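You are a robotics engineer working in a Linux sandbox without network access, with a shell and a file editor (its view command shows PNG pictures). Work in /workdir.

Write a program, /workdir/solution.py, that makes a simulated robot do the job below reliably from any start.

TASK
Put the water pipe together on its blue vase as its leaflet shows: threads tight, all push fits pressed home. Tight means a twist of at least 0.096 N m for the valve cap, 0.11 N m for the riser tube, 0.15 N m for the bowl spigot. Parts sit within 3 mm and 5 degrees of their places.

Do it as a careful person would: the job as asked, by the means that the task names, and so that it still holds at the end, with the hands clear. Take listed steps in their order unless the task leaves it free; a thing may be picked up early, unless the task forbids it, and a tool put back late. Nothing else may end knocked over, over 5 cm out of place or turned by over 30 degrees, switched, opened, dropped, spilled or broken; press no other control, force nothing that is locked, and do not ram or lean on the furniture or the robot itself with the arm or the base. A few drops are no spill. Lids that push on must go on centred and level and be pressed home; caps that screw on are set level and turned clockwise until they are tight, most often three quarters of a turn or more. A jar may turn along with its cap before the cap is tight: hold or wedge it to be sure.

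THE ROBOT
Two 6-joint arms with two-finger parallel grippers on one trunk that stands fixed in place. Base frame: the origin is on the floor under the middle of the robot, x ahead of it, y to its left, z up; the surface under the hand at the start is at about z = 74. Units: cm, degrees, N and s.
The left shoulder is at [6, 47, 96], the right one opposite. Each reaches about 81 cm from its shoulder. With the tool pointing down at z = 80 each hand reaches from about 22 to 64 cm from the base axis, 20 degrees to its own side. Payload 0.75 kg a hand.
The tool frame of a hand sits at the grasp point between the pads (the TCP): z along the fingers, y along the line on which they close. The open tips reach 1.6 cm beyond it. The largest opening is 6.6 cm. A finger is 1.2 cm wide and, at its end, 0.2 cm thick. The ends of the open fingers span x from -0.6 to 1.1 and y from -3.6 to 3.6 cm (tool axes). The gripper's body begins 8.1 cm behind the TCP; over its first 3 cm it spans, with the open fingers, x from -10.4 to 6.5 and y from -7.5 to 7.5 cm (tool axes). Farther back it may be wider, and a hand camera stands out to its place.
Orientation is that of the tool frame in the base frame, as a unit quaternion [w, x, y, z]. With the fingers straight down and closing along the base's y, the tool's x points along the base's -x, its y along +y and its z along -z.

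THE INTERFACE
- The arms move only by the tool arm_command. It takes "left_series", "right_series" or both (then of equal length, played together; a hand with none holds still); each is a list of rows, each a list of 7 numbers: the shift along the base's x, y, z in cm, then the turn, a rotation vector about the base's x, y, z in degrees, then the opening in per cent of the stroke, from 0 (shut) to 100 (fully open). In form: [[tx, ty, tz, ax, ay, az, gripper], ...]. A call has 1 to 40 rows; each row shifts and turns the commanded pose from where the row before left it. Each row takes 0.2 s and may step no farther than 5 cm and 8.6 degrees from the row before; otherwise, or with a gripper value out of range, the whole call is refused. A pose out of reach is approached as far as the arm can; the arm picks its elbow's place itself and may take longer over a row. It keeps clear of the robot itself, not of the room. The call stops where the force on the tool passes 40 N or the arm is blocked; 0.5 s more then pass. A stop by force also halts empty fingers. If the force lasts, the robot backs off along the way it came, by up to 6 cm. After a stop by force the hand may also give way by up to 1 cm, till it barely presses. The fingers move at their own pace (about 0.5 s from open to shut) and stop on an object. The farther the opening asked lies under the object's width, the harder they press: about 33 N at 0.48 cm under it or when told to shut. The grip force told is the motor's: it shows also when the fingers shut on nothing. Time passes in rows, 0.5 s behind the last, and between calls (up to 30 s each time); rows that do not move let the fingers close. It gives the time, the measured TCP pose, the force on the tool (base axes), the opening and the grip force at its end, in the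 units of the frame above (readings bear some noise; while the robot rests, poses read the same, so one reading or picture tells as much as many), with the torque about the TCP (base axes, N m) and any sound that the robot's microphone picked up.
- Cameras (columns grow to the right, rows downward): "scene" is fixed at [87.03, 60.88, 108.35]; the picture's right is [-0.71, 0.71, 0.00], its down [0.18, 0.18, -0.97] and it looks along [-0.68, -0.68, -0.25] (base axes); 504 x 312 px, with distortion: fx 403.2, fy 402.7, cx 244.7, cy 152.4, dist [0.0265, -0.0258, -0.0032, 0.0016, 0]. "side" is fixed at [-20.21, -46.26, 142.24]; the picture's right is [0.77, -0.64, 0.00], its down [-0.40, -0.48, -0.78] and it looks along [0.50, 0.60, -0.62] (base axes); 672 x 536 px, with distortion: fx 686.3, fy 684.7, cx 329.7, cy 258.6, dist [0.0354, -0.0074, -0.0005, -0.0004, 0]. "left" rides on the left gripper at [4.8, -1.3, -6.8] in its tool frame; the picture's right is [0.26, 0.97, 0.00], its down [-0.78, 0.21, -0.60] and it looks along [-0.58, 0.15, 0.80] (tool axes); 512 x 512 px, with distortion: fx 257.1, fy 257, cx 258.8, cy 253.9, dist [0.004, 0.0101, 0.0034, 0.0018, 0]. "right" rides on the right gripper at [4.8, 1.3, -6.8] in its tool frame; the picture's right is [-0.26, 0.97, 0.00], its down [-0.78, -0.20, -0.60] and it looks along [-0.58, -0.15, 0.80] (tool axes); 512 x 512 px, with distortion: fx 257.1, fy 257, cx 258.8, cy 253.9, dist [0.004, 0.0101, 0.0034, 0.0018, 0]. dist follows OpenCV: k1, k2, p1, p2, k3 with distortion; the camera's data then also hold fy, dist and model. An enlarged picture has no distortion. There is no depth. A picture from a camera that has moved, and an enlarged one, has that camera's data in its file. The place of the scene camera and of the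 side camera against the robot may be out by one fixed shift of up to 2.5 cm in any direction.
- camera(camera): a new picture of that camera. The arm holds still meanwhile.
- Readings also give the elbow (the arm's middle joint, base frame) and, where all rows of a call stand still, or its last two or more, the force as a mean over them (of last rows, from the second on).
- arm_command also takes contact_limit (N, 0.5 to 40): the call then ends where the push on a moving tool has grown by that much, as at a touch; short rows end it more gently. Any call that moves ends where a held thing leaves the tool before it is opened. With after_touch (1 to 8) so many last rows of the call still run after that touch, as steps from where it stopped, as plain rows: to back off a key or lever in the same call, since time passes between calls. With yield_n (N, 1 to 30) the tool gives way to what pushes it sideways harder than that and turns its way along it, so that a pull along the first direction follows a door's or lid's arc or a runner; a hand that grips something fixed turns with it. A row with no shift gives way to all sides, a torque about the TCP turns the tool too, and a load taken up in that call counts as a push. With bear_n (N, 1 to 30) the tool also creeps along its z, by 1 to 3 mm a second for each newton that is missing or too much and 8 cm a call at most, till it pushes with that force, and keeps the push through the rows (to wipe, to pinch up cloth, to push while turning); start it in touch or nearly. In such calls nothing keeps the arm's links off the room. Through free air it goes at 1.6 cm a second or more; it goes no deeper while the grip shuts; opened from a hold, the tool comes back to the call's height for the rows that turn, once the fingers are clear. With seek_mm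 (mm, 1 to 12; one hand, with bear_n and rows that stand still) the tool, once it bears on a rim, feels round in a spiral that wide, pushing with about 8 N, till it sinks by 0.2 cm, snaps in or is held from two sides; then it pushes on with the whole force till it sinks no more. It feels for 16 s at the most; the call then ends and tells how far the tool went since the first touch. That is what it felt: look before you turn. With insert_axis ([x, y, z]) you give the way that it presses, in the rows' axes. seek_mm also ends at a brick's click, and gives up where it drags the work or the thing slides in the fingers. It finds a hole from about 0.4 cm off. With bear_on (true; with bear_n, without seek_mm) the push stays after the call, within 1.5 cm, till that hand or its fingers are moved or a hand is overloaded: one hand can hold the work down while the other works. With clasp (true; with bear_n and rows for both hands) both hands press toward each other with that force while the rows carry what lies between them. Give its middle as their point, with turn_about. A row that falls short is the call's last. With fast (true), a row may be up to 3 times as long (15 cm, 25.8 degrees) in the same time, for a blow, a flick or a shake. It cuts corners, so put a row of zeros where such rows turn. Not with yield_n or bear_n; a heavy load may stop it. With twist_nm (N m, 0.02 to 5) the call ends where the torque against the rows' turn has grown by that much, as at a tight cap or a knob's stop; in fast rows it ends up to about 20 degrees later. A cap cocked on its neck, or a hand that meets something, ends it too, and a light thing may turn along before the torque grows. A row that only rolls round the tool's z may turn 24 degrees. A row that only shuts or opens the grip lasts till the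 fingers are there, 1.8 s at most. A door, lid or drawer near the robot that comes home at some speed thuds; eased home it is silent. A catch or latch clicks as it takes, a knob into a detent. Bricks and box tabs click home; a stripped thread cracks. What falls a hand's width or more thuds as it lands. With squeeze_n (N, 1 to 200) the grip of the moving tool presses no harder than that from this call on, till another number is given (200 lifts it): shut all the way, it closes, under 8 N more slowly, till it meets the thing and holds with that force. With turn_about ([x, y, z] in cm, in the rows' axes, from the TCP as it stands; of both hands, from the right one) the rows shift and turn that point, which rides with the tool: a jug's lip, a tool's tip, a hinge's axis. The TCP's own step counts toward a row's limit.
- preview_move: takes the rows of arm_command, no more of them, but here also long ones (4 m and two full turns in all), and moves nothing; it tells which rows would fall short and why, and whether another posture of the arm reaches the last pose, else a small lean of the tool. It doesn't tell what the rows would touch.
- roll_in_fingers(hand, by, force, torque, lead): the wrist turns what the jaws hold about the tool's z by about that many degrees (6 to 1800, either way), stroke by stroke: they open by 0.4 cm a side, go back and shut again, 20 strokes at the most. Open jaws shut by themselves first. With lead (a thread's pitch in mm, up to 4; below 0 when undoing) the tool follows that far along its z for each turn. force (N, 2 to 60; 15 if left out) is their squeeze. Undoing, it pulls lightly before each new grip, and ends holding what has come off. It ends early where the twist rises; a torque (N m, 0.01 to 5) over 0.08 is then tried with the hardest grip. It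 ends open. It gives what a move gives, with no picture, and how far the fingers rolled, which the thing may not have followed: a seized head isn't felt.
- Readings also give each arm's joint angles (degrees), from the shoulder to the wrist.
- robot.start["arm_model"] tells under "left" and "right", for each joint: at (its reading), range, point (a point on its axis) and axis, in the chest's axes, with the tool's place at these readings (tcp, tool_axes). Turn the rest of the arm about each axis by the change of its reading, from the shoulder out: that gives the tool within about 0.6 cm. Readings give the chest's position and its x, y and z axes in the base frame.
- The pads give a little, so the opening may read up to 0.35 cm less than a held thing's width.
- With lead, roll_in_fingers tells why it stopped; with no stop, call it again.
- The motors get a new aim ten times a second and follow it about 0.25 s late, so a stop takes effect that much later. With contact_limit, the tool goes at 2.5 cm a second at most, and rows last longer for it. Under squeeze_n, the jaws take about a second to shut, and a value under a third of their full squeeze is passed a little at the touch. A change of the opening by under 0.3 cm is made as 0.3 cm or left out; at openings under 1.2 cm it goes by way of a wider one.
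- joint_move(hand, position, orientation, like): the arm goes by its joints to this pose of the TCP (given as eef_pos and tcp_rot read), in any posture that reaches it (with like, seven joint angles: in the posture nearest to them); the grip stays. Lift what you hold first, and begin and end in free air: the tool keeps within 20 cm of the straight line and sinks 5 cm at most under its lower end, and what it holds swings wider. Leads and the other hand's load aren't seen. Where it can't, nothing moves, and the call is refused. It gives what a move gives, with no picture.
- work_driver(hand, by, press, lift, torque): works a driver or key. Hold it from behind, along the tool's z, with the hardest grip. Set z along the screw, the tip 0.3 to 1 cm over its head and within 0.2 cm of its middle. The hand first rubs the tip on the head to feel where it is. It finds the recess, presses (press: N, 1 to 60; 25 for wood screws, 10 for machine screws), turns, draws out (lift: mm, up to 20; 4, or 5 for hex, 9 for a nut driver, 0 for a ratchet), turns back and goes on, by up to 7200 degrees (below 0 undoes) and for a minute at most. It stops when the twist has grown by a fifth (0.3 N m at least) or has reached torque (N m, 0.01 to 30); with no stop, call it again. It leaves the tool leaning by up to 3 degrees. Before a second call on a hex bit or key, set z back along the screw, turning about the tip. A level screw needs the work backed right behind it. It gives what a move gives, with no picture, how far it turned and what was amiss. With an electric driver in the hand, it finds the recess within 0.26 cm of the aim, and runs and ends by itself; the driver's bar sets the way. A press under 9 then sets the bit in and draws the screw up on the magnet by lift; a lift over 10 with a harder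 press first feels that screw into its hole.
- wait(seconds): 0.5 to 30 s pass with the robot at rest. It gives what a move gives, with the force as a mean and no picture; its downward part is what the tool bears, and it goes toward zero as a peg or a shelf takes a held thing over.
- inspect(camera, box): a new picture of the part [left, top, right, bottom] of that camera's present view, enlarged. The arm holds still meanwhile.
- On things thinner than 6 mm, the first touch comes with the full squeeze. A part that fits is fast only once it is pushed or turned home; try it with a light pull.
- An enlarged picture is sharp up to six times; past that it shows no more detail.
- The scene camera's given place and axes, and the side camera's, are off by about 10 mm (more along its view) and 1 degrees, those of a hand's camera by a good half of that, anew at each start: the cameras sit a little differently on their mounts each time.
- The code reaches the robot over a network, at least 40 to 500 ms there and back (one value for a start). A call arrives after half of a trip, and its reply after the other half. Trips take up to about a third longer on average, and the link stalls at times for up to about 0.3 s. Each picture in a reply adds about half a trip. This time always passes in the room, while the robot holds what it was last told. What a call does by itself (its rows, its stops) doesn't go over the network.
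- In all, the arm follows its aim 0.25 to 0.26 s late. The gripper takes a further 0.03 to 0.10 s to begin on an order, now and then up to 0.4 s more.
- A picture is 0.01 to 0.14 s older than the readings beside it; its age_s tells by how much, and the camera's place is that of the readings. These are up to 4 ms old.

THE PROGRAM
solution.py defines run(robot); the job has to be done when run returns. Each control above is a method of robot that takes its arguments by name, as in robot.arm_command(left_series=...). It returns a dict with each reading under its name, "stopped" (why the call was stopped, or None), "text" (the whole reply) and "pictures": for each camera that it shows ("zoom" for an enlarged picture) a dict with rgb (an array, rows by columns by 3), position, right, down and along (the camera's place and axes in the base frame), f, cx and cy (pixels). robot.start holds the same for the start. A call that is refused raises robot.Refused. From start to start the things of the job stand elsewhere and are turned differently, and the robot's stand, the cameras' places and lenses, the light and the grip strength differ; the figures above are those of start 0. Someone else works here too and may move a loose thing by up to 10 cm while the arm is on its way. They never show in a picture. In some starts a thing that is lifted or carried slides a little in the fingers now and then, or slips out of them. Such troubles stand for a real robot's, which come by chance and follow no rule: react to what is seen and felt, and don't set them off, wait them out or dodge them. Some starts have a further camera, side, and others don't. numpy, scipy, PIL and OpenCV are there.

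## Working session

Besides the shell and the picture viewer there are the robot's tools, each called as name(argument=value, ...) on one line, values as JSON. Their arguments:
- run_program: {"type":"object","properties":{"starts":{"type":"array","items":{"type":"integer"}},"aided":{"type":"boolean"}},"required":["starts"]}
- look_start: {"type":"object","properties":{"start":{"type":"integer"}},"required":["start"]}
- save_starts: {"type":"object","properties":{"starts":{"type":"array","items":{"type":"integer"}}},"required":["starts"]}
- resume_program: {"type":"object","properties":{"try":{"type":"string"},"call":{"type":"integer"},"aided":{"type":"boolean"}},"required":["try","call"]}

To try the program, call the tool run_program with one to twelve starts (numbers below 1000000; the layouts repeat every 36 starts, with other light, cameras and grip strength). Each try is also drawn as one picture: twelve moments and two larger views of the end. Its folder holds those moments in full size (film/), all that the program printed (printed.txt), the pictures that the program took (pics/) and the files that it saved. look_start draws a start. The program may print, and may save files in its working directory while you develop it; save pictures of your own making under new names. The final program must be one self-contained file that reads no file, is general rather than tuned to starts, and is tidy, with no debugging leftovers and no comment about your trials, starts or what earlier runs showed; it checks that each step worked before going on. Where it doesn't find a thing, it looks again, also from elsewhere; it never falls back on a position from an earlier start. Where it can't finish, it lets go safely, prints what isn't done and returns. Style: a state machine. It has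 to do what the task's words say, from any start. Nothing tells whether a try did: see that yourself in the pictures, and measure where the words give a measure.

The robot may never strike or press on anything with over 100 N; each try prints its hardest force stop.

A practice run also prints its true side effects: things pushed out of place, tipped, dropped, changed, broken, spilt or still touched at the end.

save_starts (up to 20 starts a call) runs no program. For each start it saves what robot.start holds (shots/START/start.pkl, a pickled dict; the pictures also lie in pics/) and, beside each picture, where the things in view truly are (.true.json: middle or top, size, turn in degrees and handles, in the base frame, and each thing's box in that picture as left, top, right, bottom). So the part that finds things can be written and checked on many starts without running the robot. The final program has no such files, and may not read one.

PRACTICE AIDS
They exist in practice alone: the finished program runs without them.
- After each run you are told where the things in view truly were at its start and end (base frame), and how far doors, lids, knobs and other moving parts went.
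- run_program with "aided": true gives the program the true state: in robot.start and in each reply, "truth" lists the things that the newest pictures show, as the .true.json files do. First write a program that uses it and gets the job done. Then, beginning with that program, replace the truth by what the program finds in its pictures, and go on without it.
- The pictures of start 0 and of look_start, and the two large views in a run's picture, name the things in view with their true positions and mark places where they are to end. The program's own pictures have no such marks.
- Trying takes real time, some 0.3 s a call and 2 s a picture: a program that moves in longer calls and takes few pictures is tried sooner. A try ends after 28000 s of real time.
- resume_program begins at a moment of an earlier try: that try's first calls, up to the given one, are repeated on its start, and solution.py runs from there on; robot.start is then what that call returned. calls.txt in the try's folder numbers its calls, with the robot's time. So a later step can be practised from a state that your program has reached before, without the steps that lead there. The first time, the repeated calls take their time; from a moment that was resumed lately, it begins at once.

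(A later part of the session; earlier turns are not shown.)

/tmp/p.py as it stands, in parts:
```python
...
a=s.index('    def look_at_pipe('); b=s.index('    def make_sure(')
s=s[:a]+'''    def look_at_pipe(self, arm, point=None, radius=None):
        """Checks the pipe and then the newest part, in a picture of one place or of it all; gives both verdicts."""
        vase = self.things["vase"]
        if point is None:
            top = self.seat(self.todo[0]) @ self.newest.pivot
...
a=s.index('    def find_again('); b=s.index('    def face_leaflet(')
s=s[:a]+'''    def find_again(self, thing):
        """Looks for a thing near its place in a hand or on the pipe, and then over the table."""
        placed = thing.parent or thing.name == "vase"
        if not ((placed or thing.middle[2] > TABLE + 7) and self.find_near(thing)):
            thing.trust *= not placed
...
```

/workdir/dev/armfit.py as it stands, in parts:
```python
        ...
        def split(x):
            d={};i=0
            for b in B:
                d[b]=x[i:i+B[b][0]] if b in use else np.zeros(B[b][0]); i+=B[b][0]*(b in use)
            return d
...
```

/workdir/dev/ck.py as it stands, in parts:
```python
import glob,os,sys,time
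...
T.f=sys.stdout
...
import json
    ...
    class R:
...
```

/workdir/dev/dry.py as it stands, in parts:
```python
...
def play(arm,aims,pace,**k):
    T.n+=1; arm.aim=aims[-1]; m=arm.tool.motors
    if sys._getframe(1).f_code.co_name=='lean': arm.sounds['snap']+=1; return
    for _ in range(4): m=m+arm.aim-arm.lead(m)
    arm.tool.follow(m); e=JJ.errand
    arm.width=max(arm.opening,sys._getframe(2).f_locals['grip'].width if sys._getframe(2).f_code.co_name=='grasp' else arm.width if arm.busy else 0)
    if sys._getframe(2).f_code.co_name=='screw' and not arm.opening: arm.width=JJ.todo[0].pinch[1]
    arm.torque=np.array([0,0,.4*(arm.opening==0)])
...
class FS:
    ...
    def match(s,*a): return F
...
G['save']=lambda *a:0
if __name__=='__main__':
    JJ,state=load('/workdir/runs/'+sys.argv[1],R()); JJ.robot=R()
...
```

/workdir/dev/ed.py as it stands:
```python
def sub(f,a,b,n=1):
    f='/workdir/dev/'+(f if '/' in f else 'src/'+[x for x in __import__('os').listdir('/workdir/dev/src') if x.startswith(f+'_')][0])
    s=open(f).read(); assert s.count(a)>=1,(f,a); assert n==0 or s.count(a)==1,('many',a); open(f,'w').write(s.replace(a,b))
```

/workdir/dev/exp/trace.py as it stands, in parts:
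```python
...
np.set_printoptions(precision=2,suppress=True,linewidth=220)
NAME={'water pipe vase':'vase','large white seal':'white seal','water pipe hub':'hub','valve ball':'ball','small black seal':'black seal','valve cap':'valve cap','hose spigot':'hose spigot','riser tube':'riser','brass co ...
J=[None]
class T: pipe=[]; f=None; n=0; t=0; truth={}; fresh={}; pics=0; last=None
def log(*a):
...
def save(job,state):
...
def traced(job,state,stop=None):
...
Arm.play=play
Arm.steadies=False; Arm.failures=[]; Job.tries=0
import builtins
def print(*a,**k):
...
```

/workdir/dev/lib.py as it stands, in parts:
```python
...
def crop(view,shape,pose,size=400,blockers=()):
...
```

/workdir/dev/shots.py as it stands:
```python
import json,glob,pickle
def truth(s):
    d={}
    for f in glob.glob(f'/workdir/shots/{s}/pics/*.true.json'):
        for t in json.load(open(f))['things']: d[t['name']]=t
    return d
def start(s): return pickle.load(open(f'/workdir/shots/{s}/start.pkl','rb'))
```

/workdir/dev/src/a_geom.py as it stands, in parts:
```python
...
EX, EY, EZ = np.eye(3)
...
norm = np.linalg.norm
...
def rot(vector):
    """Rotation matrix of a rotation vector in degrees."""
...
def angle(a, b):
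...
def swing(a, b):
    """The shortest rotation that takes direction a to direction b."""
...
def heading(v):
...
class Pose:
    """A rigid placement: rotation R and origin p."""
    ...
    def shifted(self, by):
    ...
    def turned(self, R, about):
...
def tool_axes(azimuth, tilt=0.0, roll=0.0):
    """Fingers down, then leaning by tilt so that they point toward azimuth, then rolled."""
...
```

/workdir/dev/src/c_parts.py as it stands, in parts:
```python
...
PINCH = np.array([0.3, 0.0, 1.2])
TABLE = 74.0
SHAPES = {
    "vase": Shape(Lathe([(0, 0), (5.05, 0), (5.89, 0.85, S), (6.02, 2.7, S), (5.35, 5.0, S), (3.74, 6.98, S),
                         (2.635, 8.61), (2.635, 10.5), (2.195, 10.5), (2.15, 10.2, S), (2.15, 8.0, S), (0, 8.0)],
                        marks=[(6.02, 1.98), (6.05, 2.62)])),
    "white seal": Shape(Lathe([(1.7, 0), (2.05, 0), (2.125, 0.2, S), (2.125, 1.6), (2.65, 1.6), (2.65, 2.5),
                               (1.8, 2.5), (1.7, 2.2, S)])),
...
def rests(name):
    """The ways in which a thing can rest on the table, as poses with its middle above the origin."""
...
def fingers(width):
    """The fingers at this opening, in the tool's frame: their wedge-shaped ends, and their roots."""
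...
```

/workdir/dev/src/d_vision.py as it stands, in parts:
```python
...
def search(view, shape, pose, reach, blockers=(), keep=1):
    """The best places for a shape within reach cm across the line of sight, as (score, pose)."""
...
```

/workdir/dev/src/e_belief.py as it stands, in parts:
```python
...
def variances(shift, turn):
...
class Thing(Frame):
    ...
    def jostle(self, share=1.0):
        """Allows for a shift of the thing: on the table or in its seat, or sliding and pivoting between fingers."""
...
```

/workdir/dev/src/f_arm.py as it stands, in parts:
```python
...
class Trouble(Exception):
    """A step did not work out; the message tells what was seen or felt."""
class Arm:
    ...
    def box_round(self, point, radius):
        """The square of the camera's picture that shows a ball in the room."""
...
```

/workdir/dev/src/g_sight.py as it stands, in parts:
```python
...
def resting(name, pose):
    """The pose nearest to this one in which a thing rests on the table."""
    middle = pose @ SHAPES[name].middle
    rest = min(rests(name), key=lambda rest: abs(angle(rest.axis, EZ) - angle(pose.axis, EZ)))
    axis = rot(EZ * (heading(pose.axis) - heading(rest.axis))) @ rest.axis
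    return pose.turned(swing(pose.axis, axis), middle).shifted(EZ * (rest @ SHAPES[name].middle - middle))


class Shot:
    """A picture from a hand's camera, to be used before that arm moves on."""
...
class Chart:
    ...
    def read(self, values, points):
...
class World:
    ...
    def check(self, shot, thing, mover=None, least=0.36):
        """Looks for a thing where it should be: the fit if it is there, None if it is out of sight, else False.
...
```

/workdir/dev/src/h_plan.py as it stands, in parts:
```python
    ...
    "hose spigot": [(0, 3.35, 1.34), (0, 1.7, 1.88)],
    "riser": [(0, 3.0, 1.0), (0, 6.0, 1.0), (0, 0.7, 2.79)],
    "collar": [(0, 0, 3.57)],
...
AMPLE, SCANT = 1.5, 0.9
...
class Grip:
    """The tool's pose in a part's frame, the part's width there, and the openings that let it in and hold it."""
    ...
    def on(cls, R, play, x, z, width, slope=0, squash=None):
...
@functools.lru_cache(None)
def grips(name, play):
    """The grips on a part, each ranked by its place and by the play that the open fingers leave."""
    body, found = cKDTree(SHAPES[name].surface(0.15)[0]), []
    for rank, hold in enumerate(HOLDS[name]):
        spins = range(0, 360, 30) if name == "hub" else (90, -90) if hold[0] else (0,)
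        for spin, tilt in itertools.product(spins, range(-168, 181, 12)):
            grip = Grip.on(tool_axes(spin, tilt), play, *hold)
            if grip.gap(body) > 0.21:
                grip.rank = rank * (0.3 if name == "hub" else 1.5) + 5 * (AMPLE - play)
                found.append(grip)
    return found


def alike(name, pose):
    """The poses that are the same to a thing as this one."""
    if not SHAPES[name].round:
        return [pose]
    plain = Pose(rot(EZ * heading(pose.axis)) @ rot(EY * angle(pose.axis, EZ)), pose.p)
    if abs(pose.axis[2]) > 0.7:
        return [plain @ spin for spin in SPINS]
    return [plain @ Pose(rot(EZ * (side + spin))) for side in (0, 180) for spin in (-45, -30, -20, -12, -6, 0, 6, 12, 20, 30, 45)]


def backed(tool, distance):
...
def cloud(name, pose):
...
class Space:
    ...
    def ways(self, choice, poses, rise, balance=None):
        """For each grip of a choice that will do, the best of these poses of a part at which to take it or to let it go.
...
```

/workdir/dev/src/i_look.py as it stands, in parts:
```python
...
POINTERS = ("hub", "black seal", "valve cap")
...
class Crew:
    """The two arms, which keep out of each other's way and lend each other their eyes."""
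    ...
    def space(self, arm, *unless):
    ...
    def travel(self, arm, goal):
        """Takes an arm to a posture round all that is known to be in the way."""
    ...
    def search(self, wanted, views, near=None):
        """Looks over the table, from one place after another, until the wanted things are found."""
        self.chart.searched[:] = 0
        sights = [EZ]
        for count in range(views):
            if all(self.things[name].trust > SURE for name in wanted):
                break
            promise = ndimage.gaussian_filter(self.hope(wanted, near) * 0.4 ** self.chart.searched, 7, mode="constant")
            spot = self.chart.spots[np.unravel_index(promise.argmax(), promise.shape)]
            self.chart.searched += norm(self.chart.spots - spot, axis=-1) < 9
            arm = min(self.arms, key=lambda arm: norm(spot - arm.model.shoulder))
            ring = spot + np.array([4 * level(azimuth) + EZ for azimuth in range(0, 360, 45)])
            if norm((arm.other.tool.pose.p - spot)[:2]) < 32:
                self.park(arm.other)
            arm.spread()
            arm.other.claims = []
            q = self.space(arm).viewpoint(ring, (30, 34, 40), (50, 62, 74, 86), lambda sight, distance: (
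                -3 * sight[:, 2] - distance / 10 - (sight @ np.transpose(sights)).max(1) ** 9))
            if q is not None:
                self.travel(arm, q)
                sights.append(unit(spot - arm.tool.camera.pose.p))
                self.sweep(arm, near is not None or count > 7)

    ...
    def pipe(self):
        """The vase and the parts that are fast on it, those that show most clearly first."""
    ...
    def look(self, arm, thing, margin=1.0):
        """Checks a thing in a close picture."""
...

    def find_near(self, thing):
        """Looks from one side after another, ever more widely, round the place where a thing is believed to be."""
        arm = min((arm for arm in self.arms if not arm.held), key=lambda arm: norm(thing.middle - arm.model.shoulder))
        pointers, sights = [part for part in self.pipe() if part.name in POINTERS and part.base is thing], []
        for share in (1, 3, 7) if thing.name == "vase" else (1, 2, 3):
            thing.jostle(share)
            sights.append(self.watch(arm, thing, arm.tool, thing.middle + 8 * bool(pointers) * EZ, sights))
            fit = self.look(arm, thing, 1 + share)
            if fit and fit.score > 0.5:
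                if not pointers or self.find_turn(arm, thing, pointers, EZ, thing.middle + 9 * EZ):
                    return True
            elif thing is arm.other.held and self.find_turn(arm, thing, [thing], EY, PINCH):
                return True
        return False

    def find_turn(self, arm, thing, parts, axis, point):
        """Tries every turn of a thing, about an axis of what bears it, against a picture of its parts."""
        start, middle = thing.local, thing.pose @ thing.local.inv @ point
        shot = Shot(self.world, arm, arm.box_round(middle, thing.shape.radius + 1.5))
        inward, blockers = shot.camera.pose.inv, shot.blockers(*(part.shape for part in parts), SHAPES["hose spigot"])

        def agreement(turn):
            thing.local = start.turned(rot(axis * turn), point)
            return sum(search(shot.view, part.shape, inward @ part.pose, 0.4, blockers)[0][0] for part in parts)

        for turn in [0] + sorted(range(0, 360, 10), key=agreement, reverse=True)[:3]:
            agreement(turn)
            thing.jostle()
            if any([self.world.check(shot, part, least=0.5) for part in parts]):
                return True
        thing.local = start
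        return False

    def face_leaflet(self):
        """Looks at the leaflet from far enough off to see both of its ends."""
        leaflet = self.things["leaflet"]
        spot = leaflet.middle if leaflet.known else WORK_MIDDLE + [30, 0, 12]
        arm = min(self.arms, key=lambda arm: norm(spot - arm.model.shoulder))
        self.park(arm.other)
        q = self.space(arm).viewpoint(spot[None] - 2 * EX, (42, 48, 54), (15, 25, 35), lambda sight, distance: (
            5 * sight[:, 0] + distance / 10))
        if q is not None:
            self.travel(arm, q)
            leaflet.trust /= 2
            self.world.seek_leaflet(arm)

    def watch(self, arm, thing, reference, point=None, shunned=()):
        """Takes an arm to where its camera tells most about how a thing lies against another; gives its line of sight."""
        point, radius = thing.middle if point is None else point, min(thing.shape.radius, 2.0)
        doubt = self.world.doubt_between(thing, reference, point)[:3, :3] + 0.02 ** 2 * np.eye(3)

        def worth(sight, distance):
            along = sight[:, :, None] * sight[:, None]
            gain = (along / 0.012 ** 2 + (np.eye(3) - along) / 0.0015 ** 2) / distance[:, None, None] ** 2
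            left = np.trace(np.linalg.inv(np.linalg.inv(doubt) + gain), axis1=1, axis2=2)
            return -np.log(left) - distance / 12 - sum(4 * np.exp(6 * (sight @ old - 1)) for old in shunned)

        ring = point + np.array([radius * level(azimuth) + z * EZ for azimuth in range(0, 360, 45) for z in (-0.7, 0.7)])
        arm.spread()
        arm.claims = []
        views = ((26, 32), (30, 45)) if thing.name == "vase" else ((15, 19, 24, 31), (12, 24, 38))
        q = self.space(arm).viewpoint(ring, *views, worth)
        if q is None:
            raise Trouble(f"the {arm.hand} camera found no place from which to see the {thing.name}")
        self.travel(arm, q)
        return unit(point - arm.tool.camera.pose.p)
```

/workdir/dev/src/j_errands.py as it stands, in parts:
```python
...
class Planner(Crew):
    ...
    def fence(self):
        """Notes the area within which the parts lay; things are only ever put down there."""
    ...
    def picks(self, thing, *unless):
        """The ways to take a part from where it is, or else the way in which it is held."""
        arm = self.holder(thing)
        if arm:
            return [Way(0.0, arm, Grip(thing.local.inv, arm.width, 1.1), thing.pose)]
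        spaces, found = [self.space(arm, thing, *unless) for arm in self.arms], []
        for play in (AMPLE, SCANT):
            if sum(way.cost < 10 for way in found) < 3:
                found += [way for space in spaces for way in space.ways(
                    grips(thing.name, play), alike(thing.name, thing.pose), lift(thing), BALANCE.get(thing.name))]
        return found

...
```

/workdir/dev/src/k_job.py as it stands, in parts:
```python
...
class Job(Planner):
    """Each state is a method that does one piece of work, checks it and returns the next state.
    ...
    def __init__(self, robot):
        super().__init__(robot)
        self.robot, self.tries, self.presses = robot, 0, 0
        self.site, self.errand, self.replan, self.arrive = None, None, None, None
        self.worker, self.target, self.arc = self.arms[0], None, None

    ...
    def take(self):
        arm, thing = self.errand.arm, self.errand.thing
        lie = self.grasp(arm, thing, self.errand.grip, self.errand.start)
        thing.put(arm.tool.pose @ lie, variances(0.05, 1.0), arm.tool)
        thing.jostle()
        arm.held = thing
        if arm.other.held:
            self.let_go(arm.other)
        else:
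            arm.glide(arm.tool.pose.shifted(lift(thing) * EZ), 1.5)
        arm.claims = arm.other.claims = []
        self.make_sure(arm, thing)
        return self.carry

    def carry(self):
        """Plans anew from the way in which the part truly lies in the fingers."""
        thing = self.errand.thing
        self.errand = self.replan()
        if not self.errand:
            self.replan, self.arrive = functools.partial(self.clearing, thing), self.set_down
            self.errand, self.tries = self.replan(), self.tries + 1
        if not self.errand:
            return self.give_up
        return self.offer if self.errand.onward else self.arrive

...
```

```bash
cd /workdir/dev; ./sm 036_start5 | sed -n '7,12p' | cut -c1-140; W=150 ./rg 036_start5 166 196 | grep "hub\|STOP\|PRINT" | grep -v STATE | cut -c1-140; grep "hub.*TRUE" ../runs/036_start5/log.txt | awk '$1>196' | cut -c1-150 | head -12; python3 - <<'E'
from PIL import Image
im=Image.open('/workdir/runs/036_start5/film.png'); im.crop((0,600,640,1000)).save('/tmp/m.png')
E
```

```text
108 ERRAND right vase 2.59 [40. -11. 74.] [-0.13 9.35] tilts 35.28 35.45
108 STATE set_down white seal 292s cpu 162 634M
115 ERRAND right white seal 2.66 fit [2.18 2.15] tilts 0.01 0.07
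124 ERRAND right white seal 2.14 fit [2.14 2.2] tilts 0.12 0.8
157 r 5 F[3.2 3.3 18.3] {'heard': 'snap'}
161 CONFIRM white seal True 0.04 0.18 0
170 l hub ok 0.55 0.72 0 [58.04 22.96 80.56] t89.0 loc [-9.55 4.05 7.16] TRUE [57.2 23.6 80.5] t88
170 ERRAND left hub 4.13 fit [4.09 11.5] tilts 31.3 58.9
174 l hub None 0.26 0.56 -1 [39.85 -10.9 93.46] t1.2 loc [-9.55 4.06 7.16] TRUE [43.2 -11.3 94.6] t24
177 r hub None 0.35 0.21 -1 [39.89 -11.08 93.49] t1.0 loc [-9.55 4.06 7.16] TRUE [43.1 -11.4 94.6] t24
181 r hub None 0.34 0.4 -1 [39.94 -10.96 92.31] t0.2 loc [-9.55 4.06 7.16] TRUE [43.1 -11.3 93.4] t25
181 PRINT In 'fit': the hub was not seen where it should be.
184 r hub ok 0.49 0.89 30 [43.34 -11.82 95.37] t25.3 loc [-5.16 3.8 11.48] TRUE [43.2 -11.4 95.5] t25
185 r hub None 0.48 0.89 -1 [43.34 -11.82 95.37] t25.3 loc [-5.16 3.8 11.48] TRUE [43.2 -11.4 95.6] t25
185 r hub None 0.48 0.89 -1 [43.34 -11.82 95.37] t25.3 loc [-5.16 3.8 11.48] TRUE [43.2 -11.4 95.6] t25
185 r hub None 0.27 0.5 -1 [35.23 -9.36 97.21] t74.7 loc [-8.88 3.8 -5.96] TRUE [43.2 -11.4 95.6] t25
185 r hub False 0.27 0.72 -1 [45.2 -12.31 101.57] t95.3 loc [8.09 3.8 9.85] TRUE [43.2 -11.4 95.6] t25
188 r hub ok 0.37 0.86 0 [43.47 -11.94 96.14] t26.0 loc [-4.9 3.58 11.57] TRUE [43.1 -11.5 96.0] t25
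189 r hub None 0.38 0.86 -1 [43.47 -11.94 96.14] t26.0 loc [-4.9 3.58 11.57] TRUE [43.1 -11.5 96.1] t25
189 r hub None 0.38 0.85 -1 [43.47 -11.94 96.14] t26.0 loc [-4.9 3.58 11.57] TRUE [43.1 -11.5 96.1] t25
189 r hub None 0.36 0.9 -1 [42.7 -11.72 95.57] t16.1 loc [-6.63 3.58 10.51] TRUE [43.1 -11.5 96.1] t25
189 r hub None 0.37 0.49 -1 [34.91 -9.31 98.46] t83.9 loc [-7.67 3.58 -7.24] TRUE [43.1 -11.5 96.1] t25
191 r hub ok 0.37 1.0 0 [43.15 -12.12 96.25] t24.7 loc [-5.3 3.86 11.4] TRUE [43.1 -11.5 96.3] t25
192 r hub None 0.4 1.0 -1 [43.15 -12.12 96.25] t24.7 loc [-5.3 3.86 11.4] TRUE [43.1 -11.5 96.4] t25
192 r hub None 0.4 1.0 -1 [43.15 -12.12 96.25] t24.7 loc [-5.3 3.86 11.4] TRUE [43.1 -11.5 96.4] t25
192 r hub False 0.24 0.87 -1 [39.19 -10.68 106.32] t174.2 loc [10.25 3.86 -4.83] TRUE [43.1 -11.5 96.4] t25
192 r hub None 0.39 0.98 -1 [45.04 -12.55 102.44] t94.6 loc [7.97 3.86 9.95] TRUE [43.1 -11.5 96.4] t25
304   check r hub False 0.33 0.81 -1 [30.19 10.79 89.86] t25.5 loc [-5.26  3.84 11.4 ] TRUE [29.8, 10.9, 89.8] t25 y-60
305   check r hub False 0.32 0.82 -1 [30.19 10.79 89.86] t25.5 loc [-5.26  3.84 11.4 ] TRUE [29.8, 10.9, 89.7] t25 y-60
305   check r hub False 0.32 0.82 -1 [30.19 10.79 89.86] t25.5 loc [-5.26  3.84 11.4 ] TRUE [29.8, 10.9, 89.7] t25 y-60
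305   check r hub None 0.27 0.38 -1 [ 31.52  11.69 100.35] t165.1 loc [ -2.     3.84 -10.19] TRUE [29.8, 10.9, 89.7] t25 y-60
305   check r hub None 0.24 0.53 -1 [32.32 11.87 99.81] t155.1 loc [-3.94  3.84 -9.62] TRUE [29.8, 10.9, 89.7] t25 y-60
307   check r hub False 0.29 0.93 -1 [30.19 10.79 89.85] t25.5 loc [-5.26  3.84 11.4 ] TRUE [29.8, 10.9, 89.7] t25 y-60
308   check r hub False 0.3 0.95 -1 [30.19 10.79 89.85] t25.5 loc [-5.26  3.84 11.4 ] TRUE [29.8, 10.9, 89.7] t25 y-60
308   check r hub False 0.3 0.95 -1 [30.19 10.79 89.85] t25.5 loc [-5.26  3.84 11.4 ] TRUE [29.8, 10.9, 89.7] t25 y-60
308   check r hub None 0.43 0.21 -1 [34.34 12.21 96.53] t115.2 loc [-9.9   3.84 -4.36] TRUE [29.8, 10.9, 89.7] t25 y-60
311   check r hub ok 0.37 0.88 0 [30.64 10.76 89.95] t25.5 loc [-5.67  3.81 11.24] TRUE [29.8, 10.9, 89.7] t25 y-60
312   check r hub False 0.36 0.79 -1 [30.64 10.76 89.95] t25.5 loc [-5.67  3.81 11.24] TRUE [29.8, 10.9, 89.7] t25 y-60
312   check r hub False 0.36 0.79 -1 [30.64 10.76 89.95] t25.5 loc [-5.67  3.81 11.24] TRUE [29.8, 10.9, 89.7] t25 y-60
```

View /tmp/m.png

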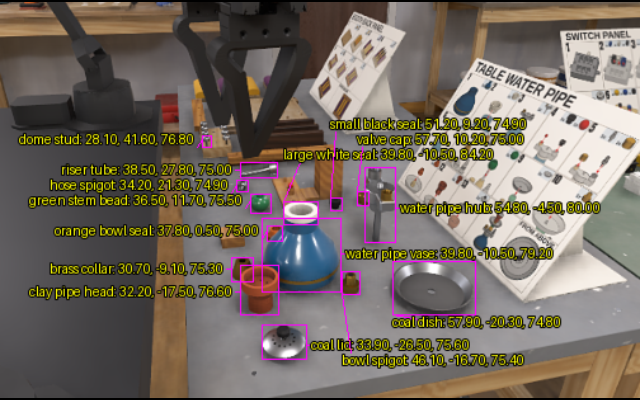

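```bash
cd /workdir/dev; d=../runs/036_start5; python3 mont.py /tmp/m.png 4 320 $(ls $d/fit_0174*hub* | head -1) $(ls $d/fit_0184*hub* | head -1) $(ls $d/fit_0191*hub* | head -1) $(ls $d/fit_0307*hub* | head -1); python3 - <<'E'
import re,glob,numpy as np,collections
for f in sorted(glob.glob('/workdir/runs/03[56]_start*/log.txt')):
    c=collections.defaultdict(list)
    for l in open(f):
        m=re.search(r'(?:check|FOUND) ([lr]) ([a-z ]+?) (?:ok )?(0\.\d+)',l)
        if m and 'None' not in l and 'False' not in l: c[m[1],m[2] in('hub','riser','hose spigot','lid','dish')].append(float(m[3]))
    print(f[14:-8],{k[0]+'sS'[k[1]]:round(float(np.median(v)),2) for k,v in sorted(c.items())})
E
```

```text
035_start15 {'ls': 0.75, 'lS': 0.55, 'rs': 0.69, 'rS': 0.54}
035_start24 {'ls': 0.78, 'lS': 0.51, 'rs': 0.82, 'rS': 0.56}
035_start3 {'ls': 0.8, 'lS': 0.53, 'rs': 0.77, 'rS': 0.56}
035_start4 {'ls': 0.8, 'lS': 0.54, 'rs': 0.73, 'rS': 0.55}
035_start6 {'ls': 0.71, 'lS': 0.57, 'rs': 0.71, 'rS': 0.63}
035_start8 {'ls': 0.79, 'lS': 0.56, 'rs': 0.75, 'rS': 0.54}
036_start1 {'ls': 0.74, 'lS': 0.67, 'rs': 0.77, 'rS': 0.67}
036_start15 {'ls': 0.66, 'lS': 0.57, 'rs': 0.52, 'rS': 0.47}
036_start24 {'ls': 0.76, 'lS': 0.53, 'rs': 0.81, 'rS': 0.81}
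036_start3 {'ls': 0.74, 'lS': 0.51, 'rs': 0.73, 'rS': 0.57}
036_start4 {'rs': 0.76, 'rS': 0.79}
036_start5 {'ls': 0.79, 'lS': 0.56, 'rs': 0.79, 'rS': 0.45}
036_start6 {'ls': 0.78, 'lS': 0.57, 'rs': 0.76, 'rS': 0.66}
036_start8 {'ls': 0.9, 'rs': 0.78, 'rS': 0.67}
```

View /tmp/m.png

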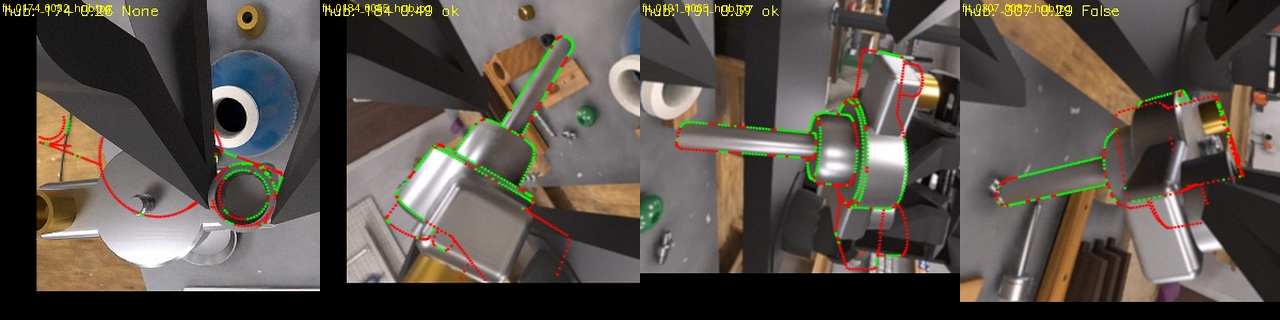

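```bash
cd /workdir/dev; ./rg 036_start5 171 173 | cut -c1-120; python3 - <<'E'
from ed import sub
s=open('src/i_look.py').read(); a=s.index('    def find_near'); b=s.index('    def face_leaflet')
s=s[:a]+'''    def find_near(self, thing):
        """Looks from one side after another, ever more widely, round the place where a thing is believed to be."""
        arm = min((arm for arm in self.arms if not arm.held), key=lambda arm: norm(thing.middle - arm.model.shoulder))
        pointers, sights = [part for part in self.pipe() if part.name in POINTERS and part.base is thing], []
        for share in (1, 3, 7) if thing.name == "vase" else (1, 2, 3):
            thing.jostle(0.7 if thing is arm.other.held else share)
            sights.append(self.watch(arm, thing, arm.tool, thing.middle + 8 * bool(pointers) * EZ, sights))
            if thing is arm.other.held:
                pairs = itertools.product(range(-96, 97, 12), [0] if thing.shape.round else range(-72, 73, 12))
                found = self.find_turn(arm, thing, [thing], PINCH, [rot(EY * a) @ rot(thing.local.axis * b) for a, b in pairs])
            else:
                fit = self.look(arm, thing, 1 + share)
                found = fit and fit.score > 0.45 and (not pointers or self.find_turn(
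                    arm, thing, pointers, thing.middle + 9 * EZ, [rot(EZ * turn) for turn in range(0, 360, 10)]))
            if found:
                return True
        return False

    def find_turn(self, arm, thing, parts, point, rotations):
        """Tries these rotations of a thing, about a point of what bears it, against a picture of its parts."""
        start, middle = thing.local, thing.pose @ thing.local.inv @ point
        shot = Shot(self.world, arm, arm.box_round(middle, 1.3 * thing.shape.radius + 1))
        inward, blockers = shot.camera.pose.inv, shot.blockers(*(part.shape for part in parts), SHAPES["hose spigot"])

        def agreement(R, closely=False):
            thing.local = start.turned(R, point)
            return sum(shot.match(part, part.shape).score if closely else
                       search(shot.view, part.shape, inward @ part.pose, 0.7, blockers)[0][0] for part in parts)

        thing.jostle(0.7)
        likely = [np.eye(3)] + sorted(rotations, key=agreement, reverse=True)[:5]
        agreement(max(likely, key=functools.partial(agreement, closely=True)))
        found = any([self.world.check(shot, part, least=0.47) for part in parts])
        if not found:
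            thing.local = start
        return found

'''+s[b:]; open('src/i_look.py','w').write(s)
sub('i','''        if q is None:
            raise Trouble(f"the {arm.hand} camera found no place from which to see the {thing.name}")
        self.travel(arm, q)
''','''        if q is not None:
            self.travel(arm, q)
''')
sub('g','''    """The pose nearest to this one in which a thing rests on the table."""
    middle = pose @ SHAPES[name].middle
    rest = min(rests(name), key=lambda rest: abs(angle(rest.axis, EZ) - angle(pose.axis, EZ)))
    axis = rot(EZ * (heading(pose.axis) - heading(rest.axis))) @ rest.axis
    return pose.turned(swing(pose.axis, axis), middle).shifted(EZ * (rest @ SHAPES[name].middle - middle))
''','''    """The pose nearest to this one in which a thing rests firmly on the table."""
    middle, firm = pose @ SHAPES[name].middle, rests(name)[name in ("hub", "hose spigot"):]
    rest = min(firm, key=lambda rest: abs(angle(rest.axis, EZ) - angle(pose.axis, EZ)))
    pose = pose.turned(swing(pose.axis, rot(EZ * (heading(pose.axis) - heading(rest.axis))) @ rest.axis), middle)
    if name == "hub":
        pose = pose.turned(swing(pose.R[:, 0], pose.R[:, 0] * [1, 1, 0]), middle)
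    return pose.shifted(EZ * (rest @ SHAPES[name].middle - middle))
''')
# finer, shallower grips as a last resort
sub('h','''def grips(name, play):
    """The grips on a part, each ranked by its place and by the play that the open fingers leave."""''','''def grips(name, play, shallow=False):
    """The grips on a part, each ranked by its place and by the play that the open fingers leave.

    Shallow grips, with the very tips and in finer steps, are for parts that can barely be reached.
    """''')
sub('h','''range(-168, 181, 12)):
            grip = Grip.on(tool_axes(spin, tilt), play, *hold)
''','''range(-168, 181, 4 if shallow else 12)):
            grip = Grip.on(tool_axes(spin, tilt), play, *hold)
            grip.pose = backed(grip.pose, 0.22 * (shallow and not grip.low))
''')
sub('h','for spin in (-45, -30, -20, -12, -6, 0, 6, 12, 20, 30, 45)]','for spin in (-45, -36, *range(-30, 31, 5), 36, 45)]')
sub('h','"riser": [(0, 3.0, 1.0), (0, 6.0, 1.0), (0, 0.7, 2.79)],','"riser": [(0, 3.0, 1.0), (0, 6.6, 1.0), (0, 1.0, 2.79), (0, 0.45, 2.79)],')
sub('j','''        for play in (AMPLE, SCANT):
            if sum(way.cost < 10 for way in found) < 3:
                found += [way for space in spaces for way in space.ways(
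                    grips(thing.name, play), alike''','''        for play, shallow in ((AMPLE, False), (SCANT, False), (SCANT, True)):
            if sum(shallow or way.cost < 10 for way in found) < 3:
                found += [way for space in spaces for way in space.ways(
                    grips(thing.name, play, shallow), alike''')
# a part that will not go in is put down and taken afresh
sub('k','''        self.robot, self.tries, self.presses = robot, 0, 0
''','''        self.robot, self.tries, self.presses, self.carries = robot, 0, 0, 0
''')
sub('k','''        arm.held = thing
        if arm.other.held:''','''        arm.held, self.carries = thing, 0
        if arm.other.held:''')
sub('k','''        """Plans anew from the way in which the part truly lies in the fingers."""
        thing = self.errand.thing
        self.errand = self.replan()
''','''        """Plans anew from the way in which the part truly lies in the fingers; one that keeps failing is put down."""
        thing, self.carries = self.errand.thing, self.carries + 1
        self.errand = self.replan() if self.carries < 5 else None
''')
E
sed -i 's/Job.tries=0/Job.tries=Job.carries=0/' exp/trace.py
cat > dry36.py <<'E'
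"""Dry runs seeded from the truth: dry36.py starts..."""
import dry,io,contextlib as cl
from dry import *
from shots import truth,start
class RB:
    Refused=KeyError
    def __init__(s,st): s.start=st
def seed(s):
    j=Job(RB(start(s))); Tt=truth(s); rng=np.random.default_rng(s); b=np.array(Tt['valve ball']['centre'])*[1,1,0]+74*EZ
    def put(n,p): j.things[n].put(p,variances(.1,1)); j.things[n].trust=1; j.things[n].sightings=[EZ]
    put('rack',Pose(p=b)); put('block',Pose(p=b+[-13.5,-14.5,0])); put('leaflet',Pose(p=b+[31.5,-18,0]))
    for n,t in sorted(Tt.items(),key=lambda x:x[0] in('riser tube','bowl spigot')):
        if n not in NAME: continue
        n=NAME[n]; tree=j.space(j.arms[0]).tree; c=[]
        for k in range(12):
            h={'hub':t['yaw']-90,'hose spigot':t['yaw']}.get(n,rng.uniform(0,360))
            R=rot(EZ*h)@rot(EY*t['tilt'])@rot(EZ*(100 if n=='hub' else 0)); p=Pose(R,t['centre']-R@SHAPES[n].middle)
            c.append((min(tree.query(cloud(n,p))[0].min(),1),p))
        put(n,max(c,key=first)[1])
    j.floor=TABLE; j.fence(); return j
def fa(s,t): t.trust=1
Crew.find_again=fa
if __name__=='__main__':
  for s in map(int,sys.argv[1:]):
    j=dry.JJ=seed(s); o=io.StringIO(); t0=time.process_time()
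    with cl.redirect_stdout(o): T.f=o; traced(j,j.choose)
    L=o.getvalue().split('\n'); open(f'/tmp/dry_{s}.txt','w').write(o.getvalue())
    er=[l.split('ERRAND ')[1] for l in L if 'ERRAND' in l]; big=[' '.join(re.match(r'\w+ ([a-z ]+) (\d+)',e).groups()) for e in er if float(re.search(r'\d+\.\d+',e)[0])>14]
    print(s,f'{time.process_time()-t0:.0f}s',j.things['vase'].pose.p[:2].round(),'down',sum('STATE set_down' in l for l in L),'offer',sum('STATE offer' in l for l in L),big,collections.Counter(l[:70] for l in L if l.startswith(("In '","Not")) or 'Error' in l).most_common(),flush=True)
E
(timeout 560 python3 dry36.py $(seq 0 2 35) > /tmp/a.txt 2>&1 &  timeout 560 python3 dry36.py $(seq 1 2 35) > /tmp/b.txt 2>&1; wait); sort -n /tmp/a.txt /tmp/b.txt | cut -c1-260
```

```text
171 r 28 [27.97 -42.16 110.76] F [3.5 0.7 3.1] w 4.32 0.1 
172 l 40 [40.42 -5.53 99.09] F [-3.1 8.9 -3.8] w 2.2 33.0 
173 l 2 [40.42 -5.55 99.1] F [-2.7 8.5 -3.] w 2.2 33.2 
```

```bash
cd /workdir/dev; grep -c "carries" src/k_job.py; wc -c /tmp/a.txt /tmp/b.txt; timeout 100 python3 - <<'E' 2>&1 | tail -22 | cut -c1-150
from dry36 import *
import faulthandler; faulthandler.dump_traceback_later(60,exit=True)
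j=dry.JJ=seed(0); traced(j,j.choose)
E
```

```text
4
0 /tmp/a.txt
0 /tmp/b.txt
0 total
64 ERRAND right white seal 6.72 fit [0.   2.05] tilts 59.84 72.0
64 STATE take white seal 0s cpu 8 109M
In 'take': the fingers closed to 5.3 cm at the white seal.
69 STATE recover white seal 0s cpu 8 109M
71 STATE choose white seal 0s cpu 8 109M
71 STATE carry white seal 0s cpu 8 109M
71 ERRAND left white seal 10.61 [27.35 -0.26 84.83] [2.18 2.15] tilts 21.4 21.86
71 STATE offer white seal 0s cpu 8 109M
72 ERRAND right white seal 8.06 fit [0.   2.05] tilts 60.96 72.0
72 STATE take white seal 0s cpu 8 109M
In 'take': the fingers closed to 5.3 cm at the white seal.
77 STATE recover white seal 0s cpu 9 109M
79 STATE choose white seal 0s cpu 9 109M
79 STATE carry white seal 0s cpu 9 109M
79 ERRAND left white seal 9.52 [35.4  -0.55 84.95] [2.18 2.15] tilts 21.86 29.92
79 STATE offer white seal 0s cpu 9 109M
80 ERRAND right white seal 7.0 fit [0.   2.05] tilts 64.02 72.0
80 STATE take white seal 0s cpu 10 109M
In 'take': the fingers closed to 5.3 cm at the white seal.
85 STATE give_up white seal 0s cpu 10 109M
93 STATE finish white seal 0s cpu 12 109M
Not done: white seal, hub, ball, black seal, valve cap, hose spigot, riser, collar, bead, dish, bowl spigot, orange seal, head, lid
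```

```bash
cd /workdir/dev; sed -i "s/sys._getframe(2).f_locals\['grip'\].width if/(lambda g:g.closing or g.width)(sys._getframe(2).f_locals['grip']) if/" dry.py; sed -i 's/^    print(s,f/    builtins.print(s,f/' dry36.py
cat > d36 <<'E'
#!/bin/bash
cd /workdir/dev; (timeout 560 python3 dry36.py $(seq 0 2 35) > /tmp/a.txt 2>&1 &  timeout 560 python3 dry36.py $(seq 1 2 35) > /tmp/b.txt 2>&1; wait); sort -n /tmp/a.txt /tmp/b.txt | cut -c1-230
E
chmod +x d36; ./d36
```

```text
0 72s [ 34. -15.] down 2 offer 1 ['hose spigot 16', 'collar 14'] [("In 'take': the right arm found no clear way.", 9), ('Not done: bowl spigot, orange seal, head, lid', 1)]
1 23s [36. 11.] down 2 offer 0 [] []
2 46s [42. 17.] down 0 offer 1 [] [("In 'take': the left arm found no clear way.", 9), ('Not done: head, lid', 1)]
3 46s [ 47. -21.] down 1 offer 1 [] [("In 'choose': no way was found to bring the riser to its place.", 5), ('Not done: riser, collar, bead, dish, bowl spigot, orange seal, head, l', 1)]
4 19s [32. 11.] down 2 offer 2 ['riser 15'] []
5 23s [ 40. -11.] down 2 offer 1 ['valve cap 20'] []
6 27s [ 41. -14.] down 0 offer 0 [] []
7 26s [ 40. -11.] down 2 offer 0 [] []
8 37s [ 48. -21.] down 1 offer 2 ['riser 17'] []
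9 35s [ 45. -17.] down 1 offer 2 ['hub 14'] []
10 38s [ 39. -11.] down 2 offer 0 [] [("In 'choose': no way was found to bring the hub to its place.", 5), ('Not done: hub, ball, black seal, valve cap, hose spigot, riser, collar', 1)]
11 22s [36. -8.] down 2 offer 1 ['valve cap 21'] []
12 21s [ 41. -12.] down 2 offer 0 ['hub 14', 'riser 14'] []
13 26s [ 42. -13.] down 1 offer 0 [] []
14 45s [33. -6.] down 2 offer 1 [] [("In 'choose': no way was found to bring the collar to its place.", 5), ('Not done: collar, bead, dish, bowl spigot, orange seal, head, lid', 1)]
15 24s [ 44. -16.] down 2 offer 0 ['hub 16'] []
16 54s [ 39. -11.] down 4 offer 0 ['collar 20'] [("In 'fit': the right arm found no clear way.", 4)]
17 29s [33. 12.] down 2 offer 0 [] [("In 'choose': no way was found to bring the hose spigot to its place.", 5), ('Not done: hose spigot, riser, collar, bead, dish, bowl spigot, orange ', 1)]
18 4s [51. -6.] down 0 offer 0 [] [('Not done: white seal, hub, ball, black seal, valve cap, hose spigot, r', 1)]
19 29s [ 41. -13.] down 2 offer 1 ['hub 25'] []
20 42s [ 44. -16.] down 1 offer 1 [] [("In 'choose': no way was found to bring the hub to its place.", 5), ('Not done: hub, ball, black seal, valve cap, hose spigot, riser, collar', 1)]
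21 19s [ 41. -13.] down 1 offer 1 [] []
22 31s [ 41. -13.] down 3 offer 1 [] []
23 24s [ 40. -14.] down 2 offer 1 ['riser 15'] []
24 20s [ 41. -14.] down 0 offer 0 ['valve cap 20'] []
25 32s [35. -8.] down 2 offer 1 [] []
26 3s [46.  2.] down 0 offer 0 [] [('Not done: white seal, hub, ball, black seal, valve cap, hose spigot, r', 1)]
27 40s [37. 14.] down 2 offer 0 [] [("In 'choose': no way was found to bring the hub to its place.", 5), ('Not done: hub, ball, black seal, valve cap, hose spigot, riser, collar', 1)]
28 28s [38.  8.] down 1 offer 0 [] []
29 3s [56.  2.] down 1 offer 0 [] [('Not done: white seal, hub, ball, black seal, valve cap, hose spigot, r', 1)]
30 57s [30. -6.] down 2 offer 1 [] [("In 'take': the right arm found no clear way.", 9), ('Not done: lid', 1)]
31 50s [38. -9.] down 1 offer 2 [] []
33 70s [ 41. -12.] down 2 offer 0 ['hub 16'] [("In 'fit': the right arm found no clear way.", 4)]
```

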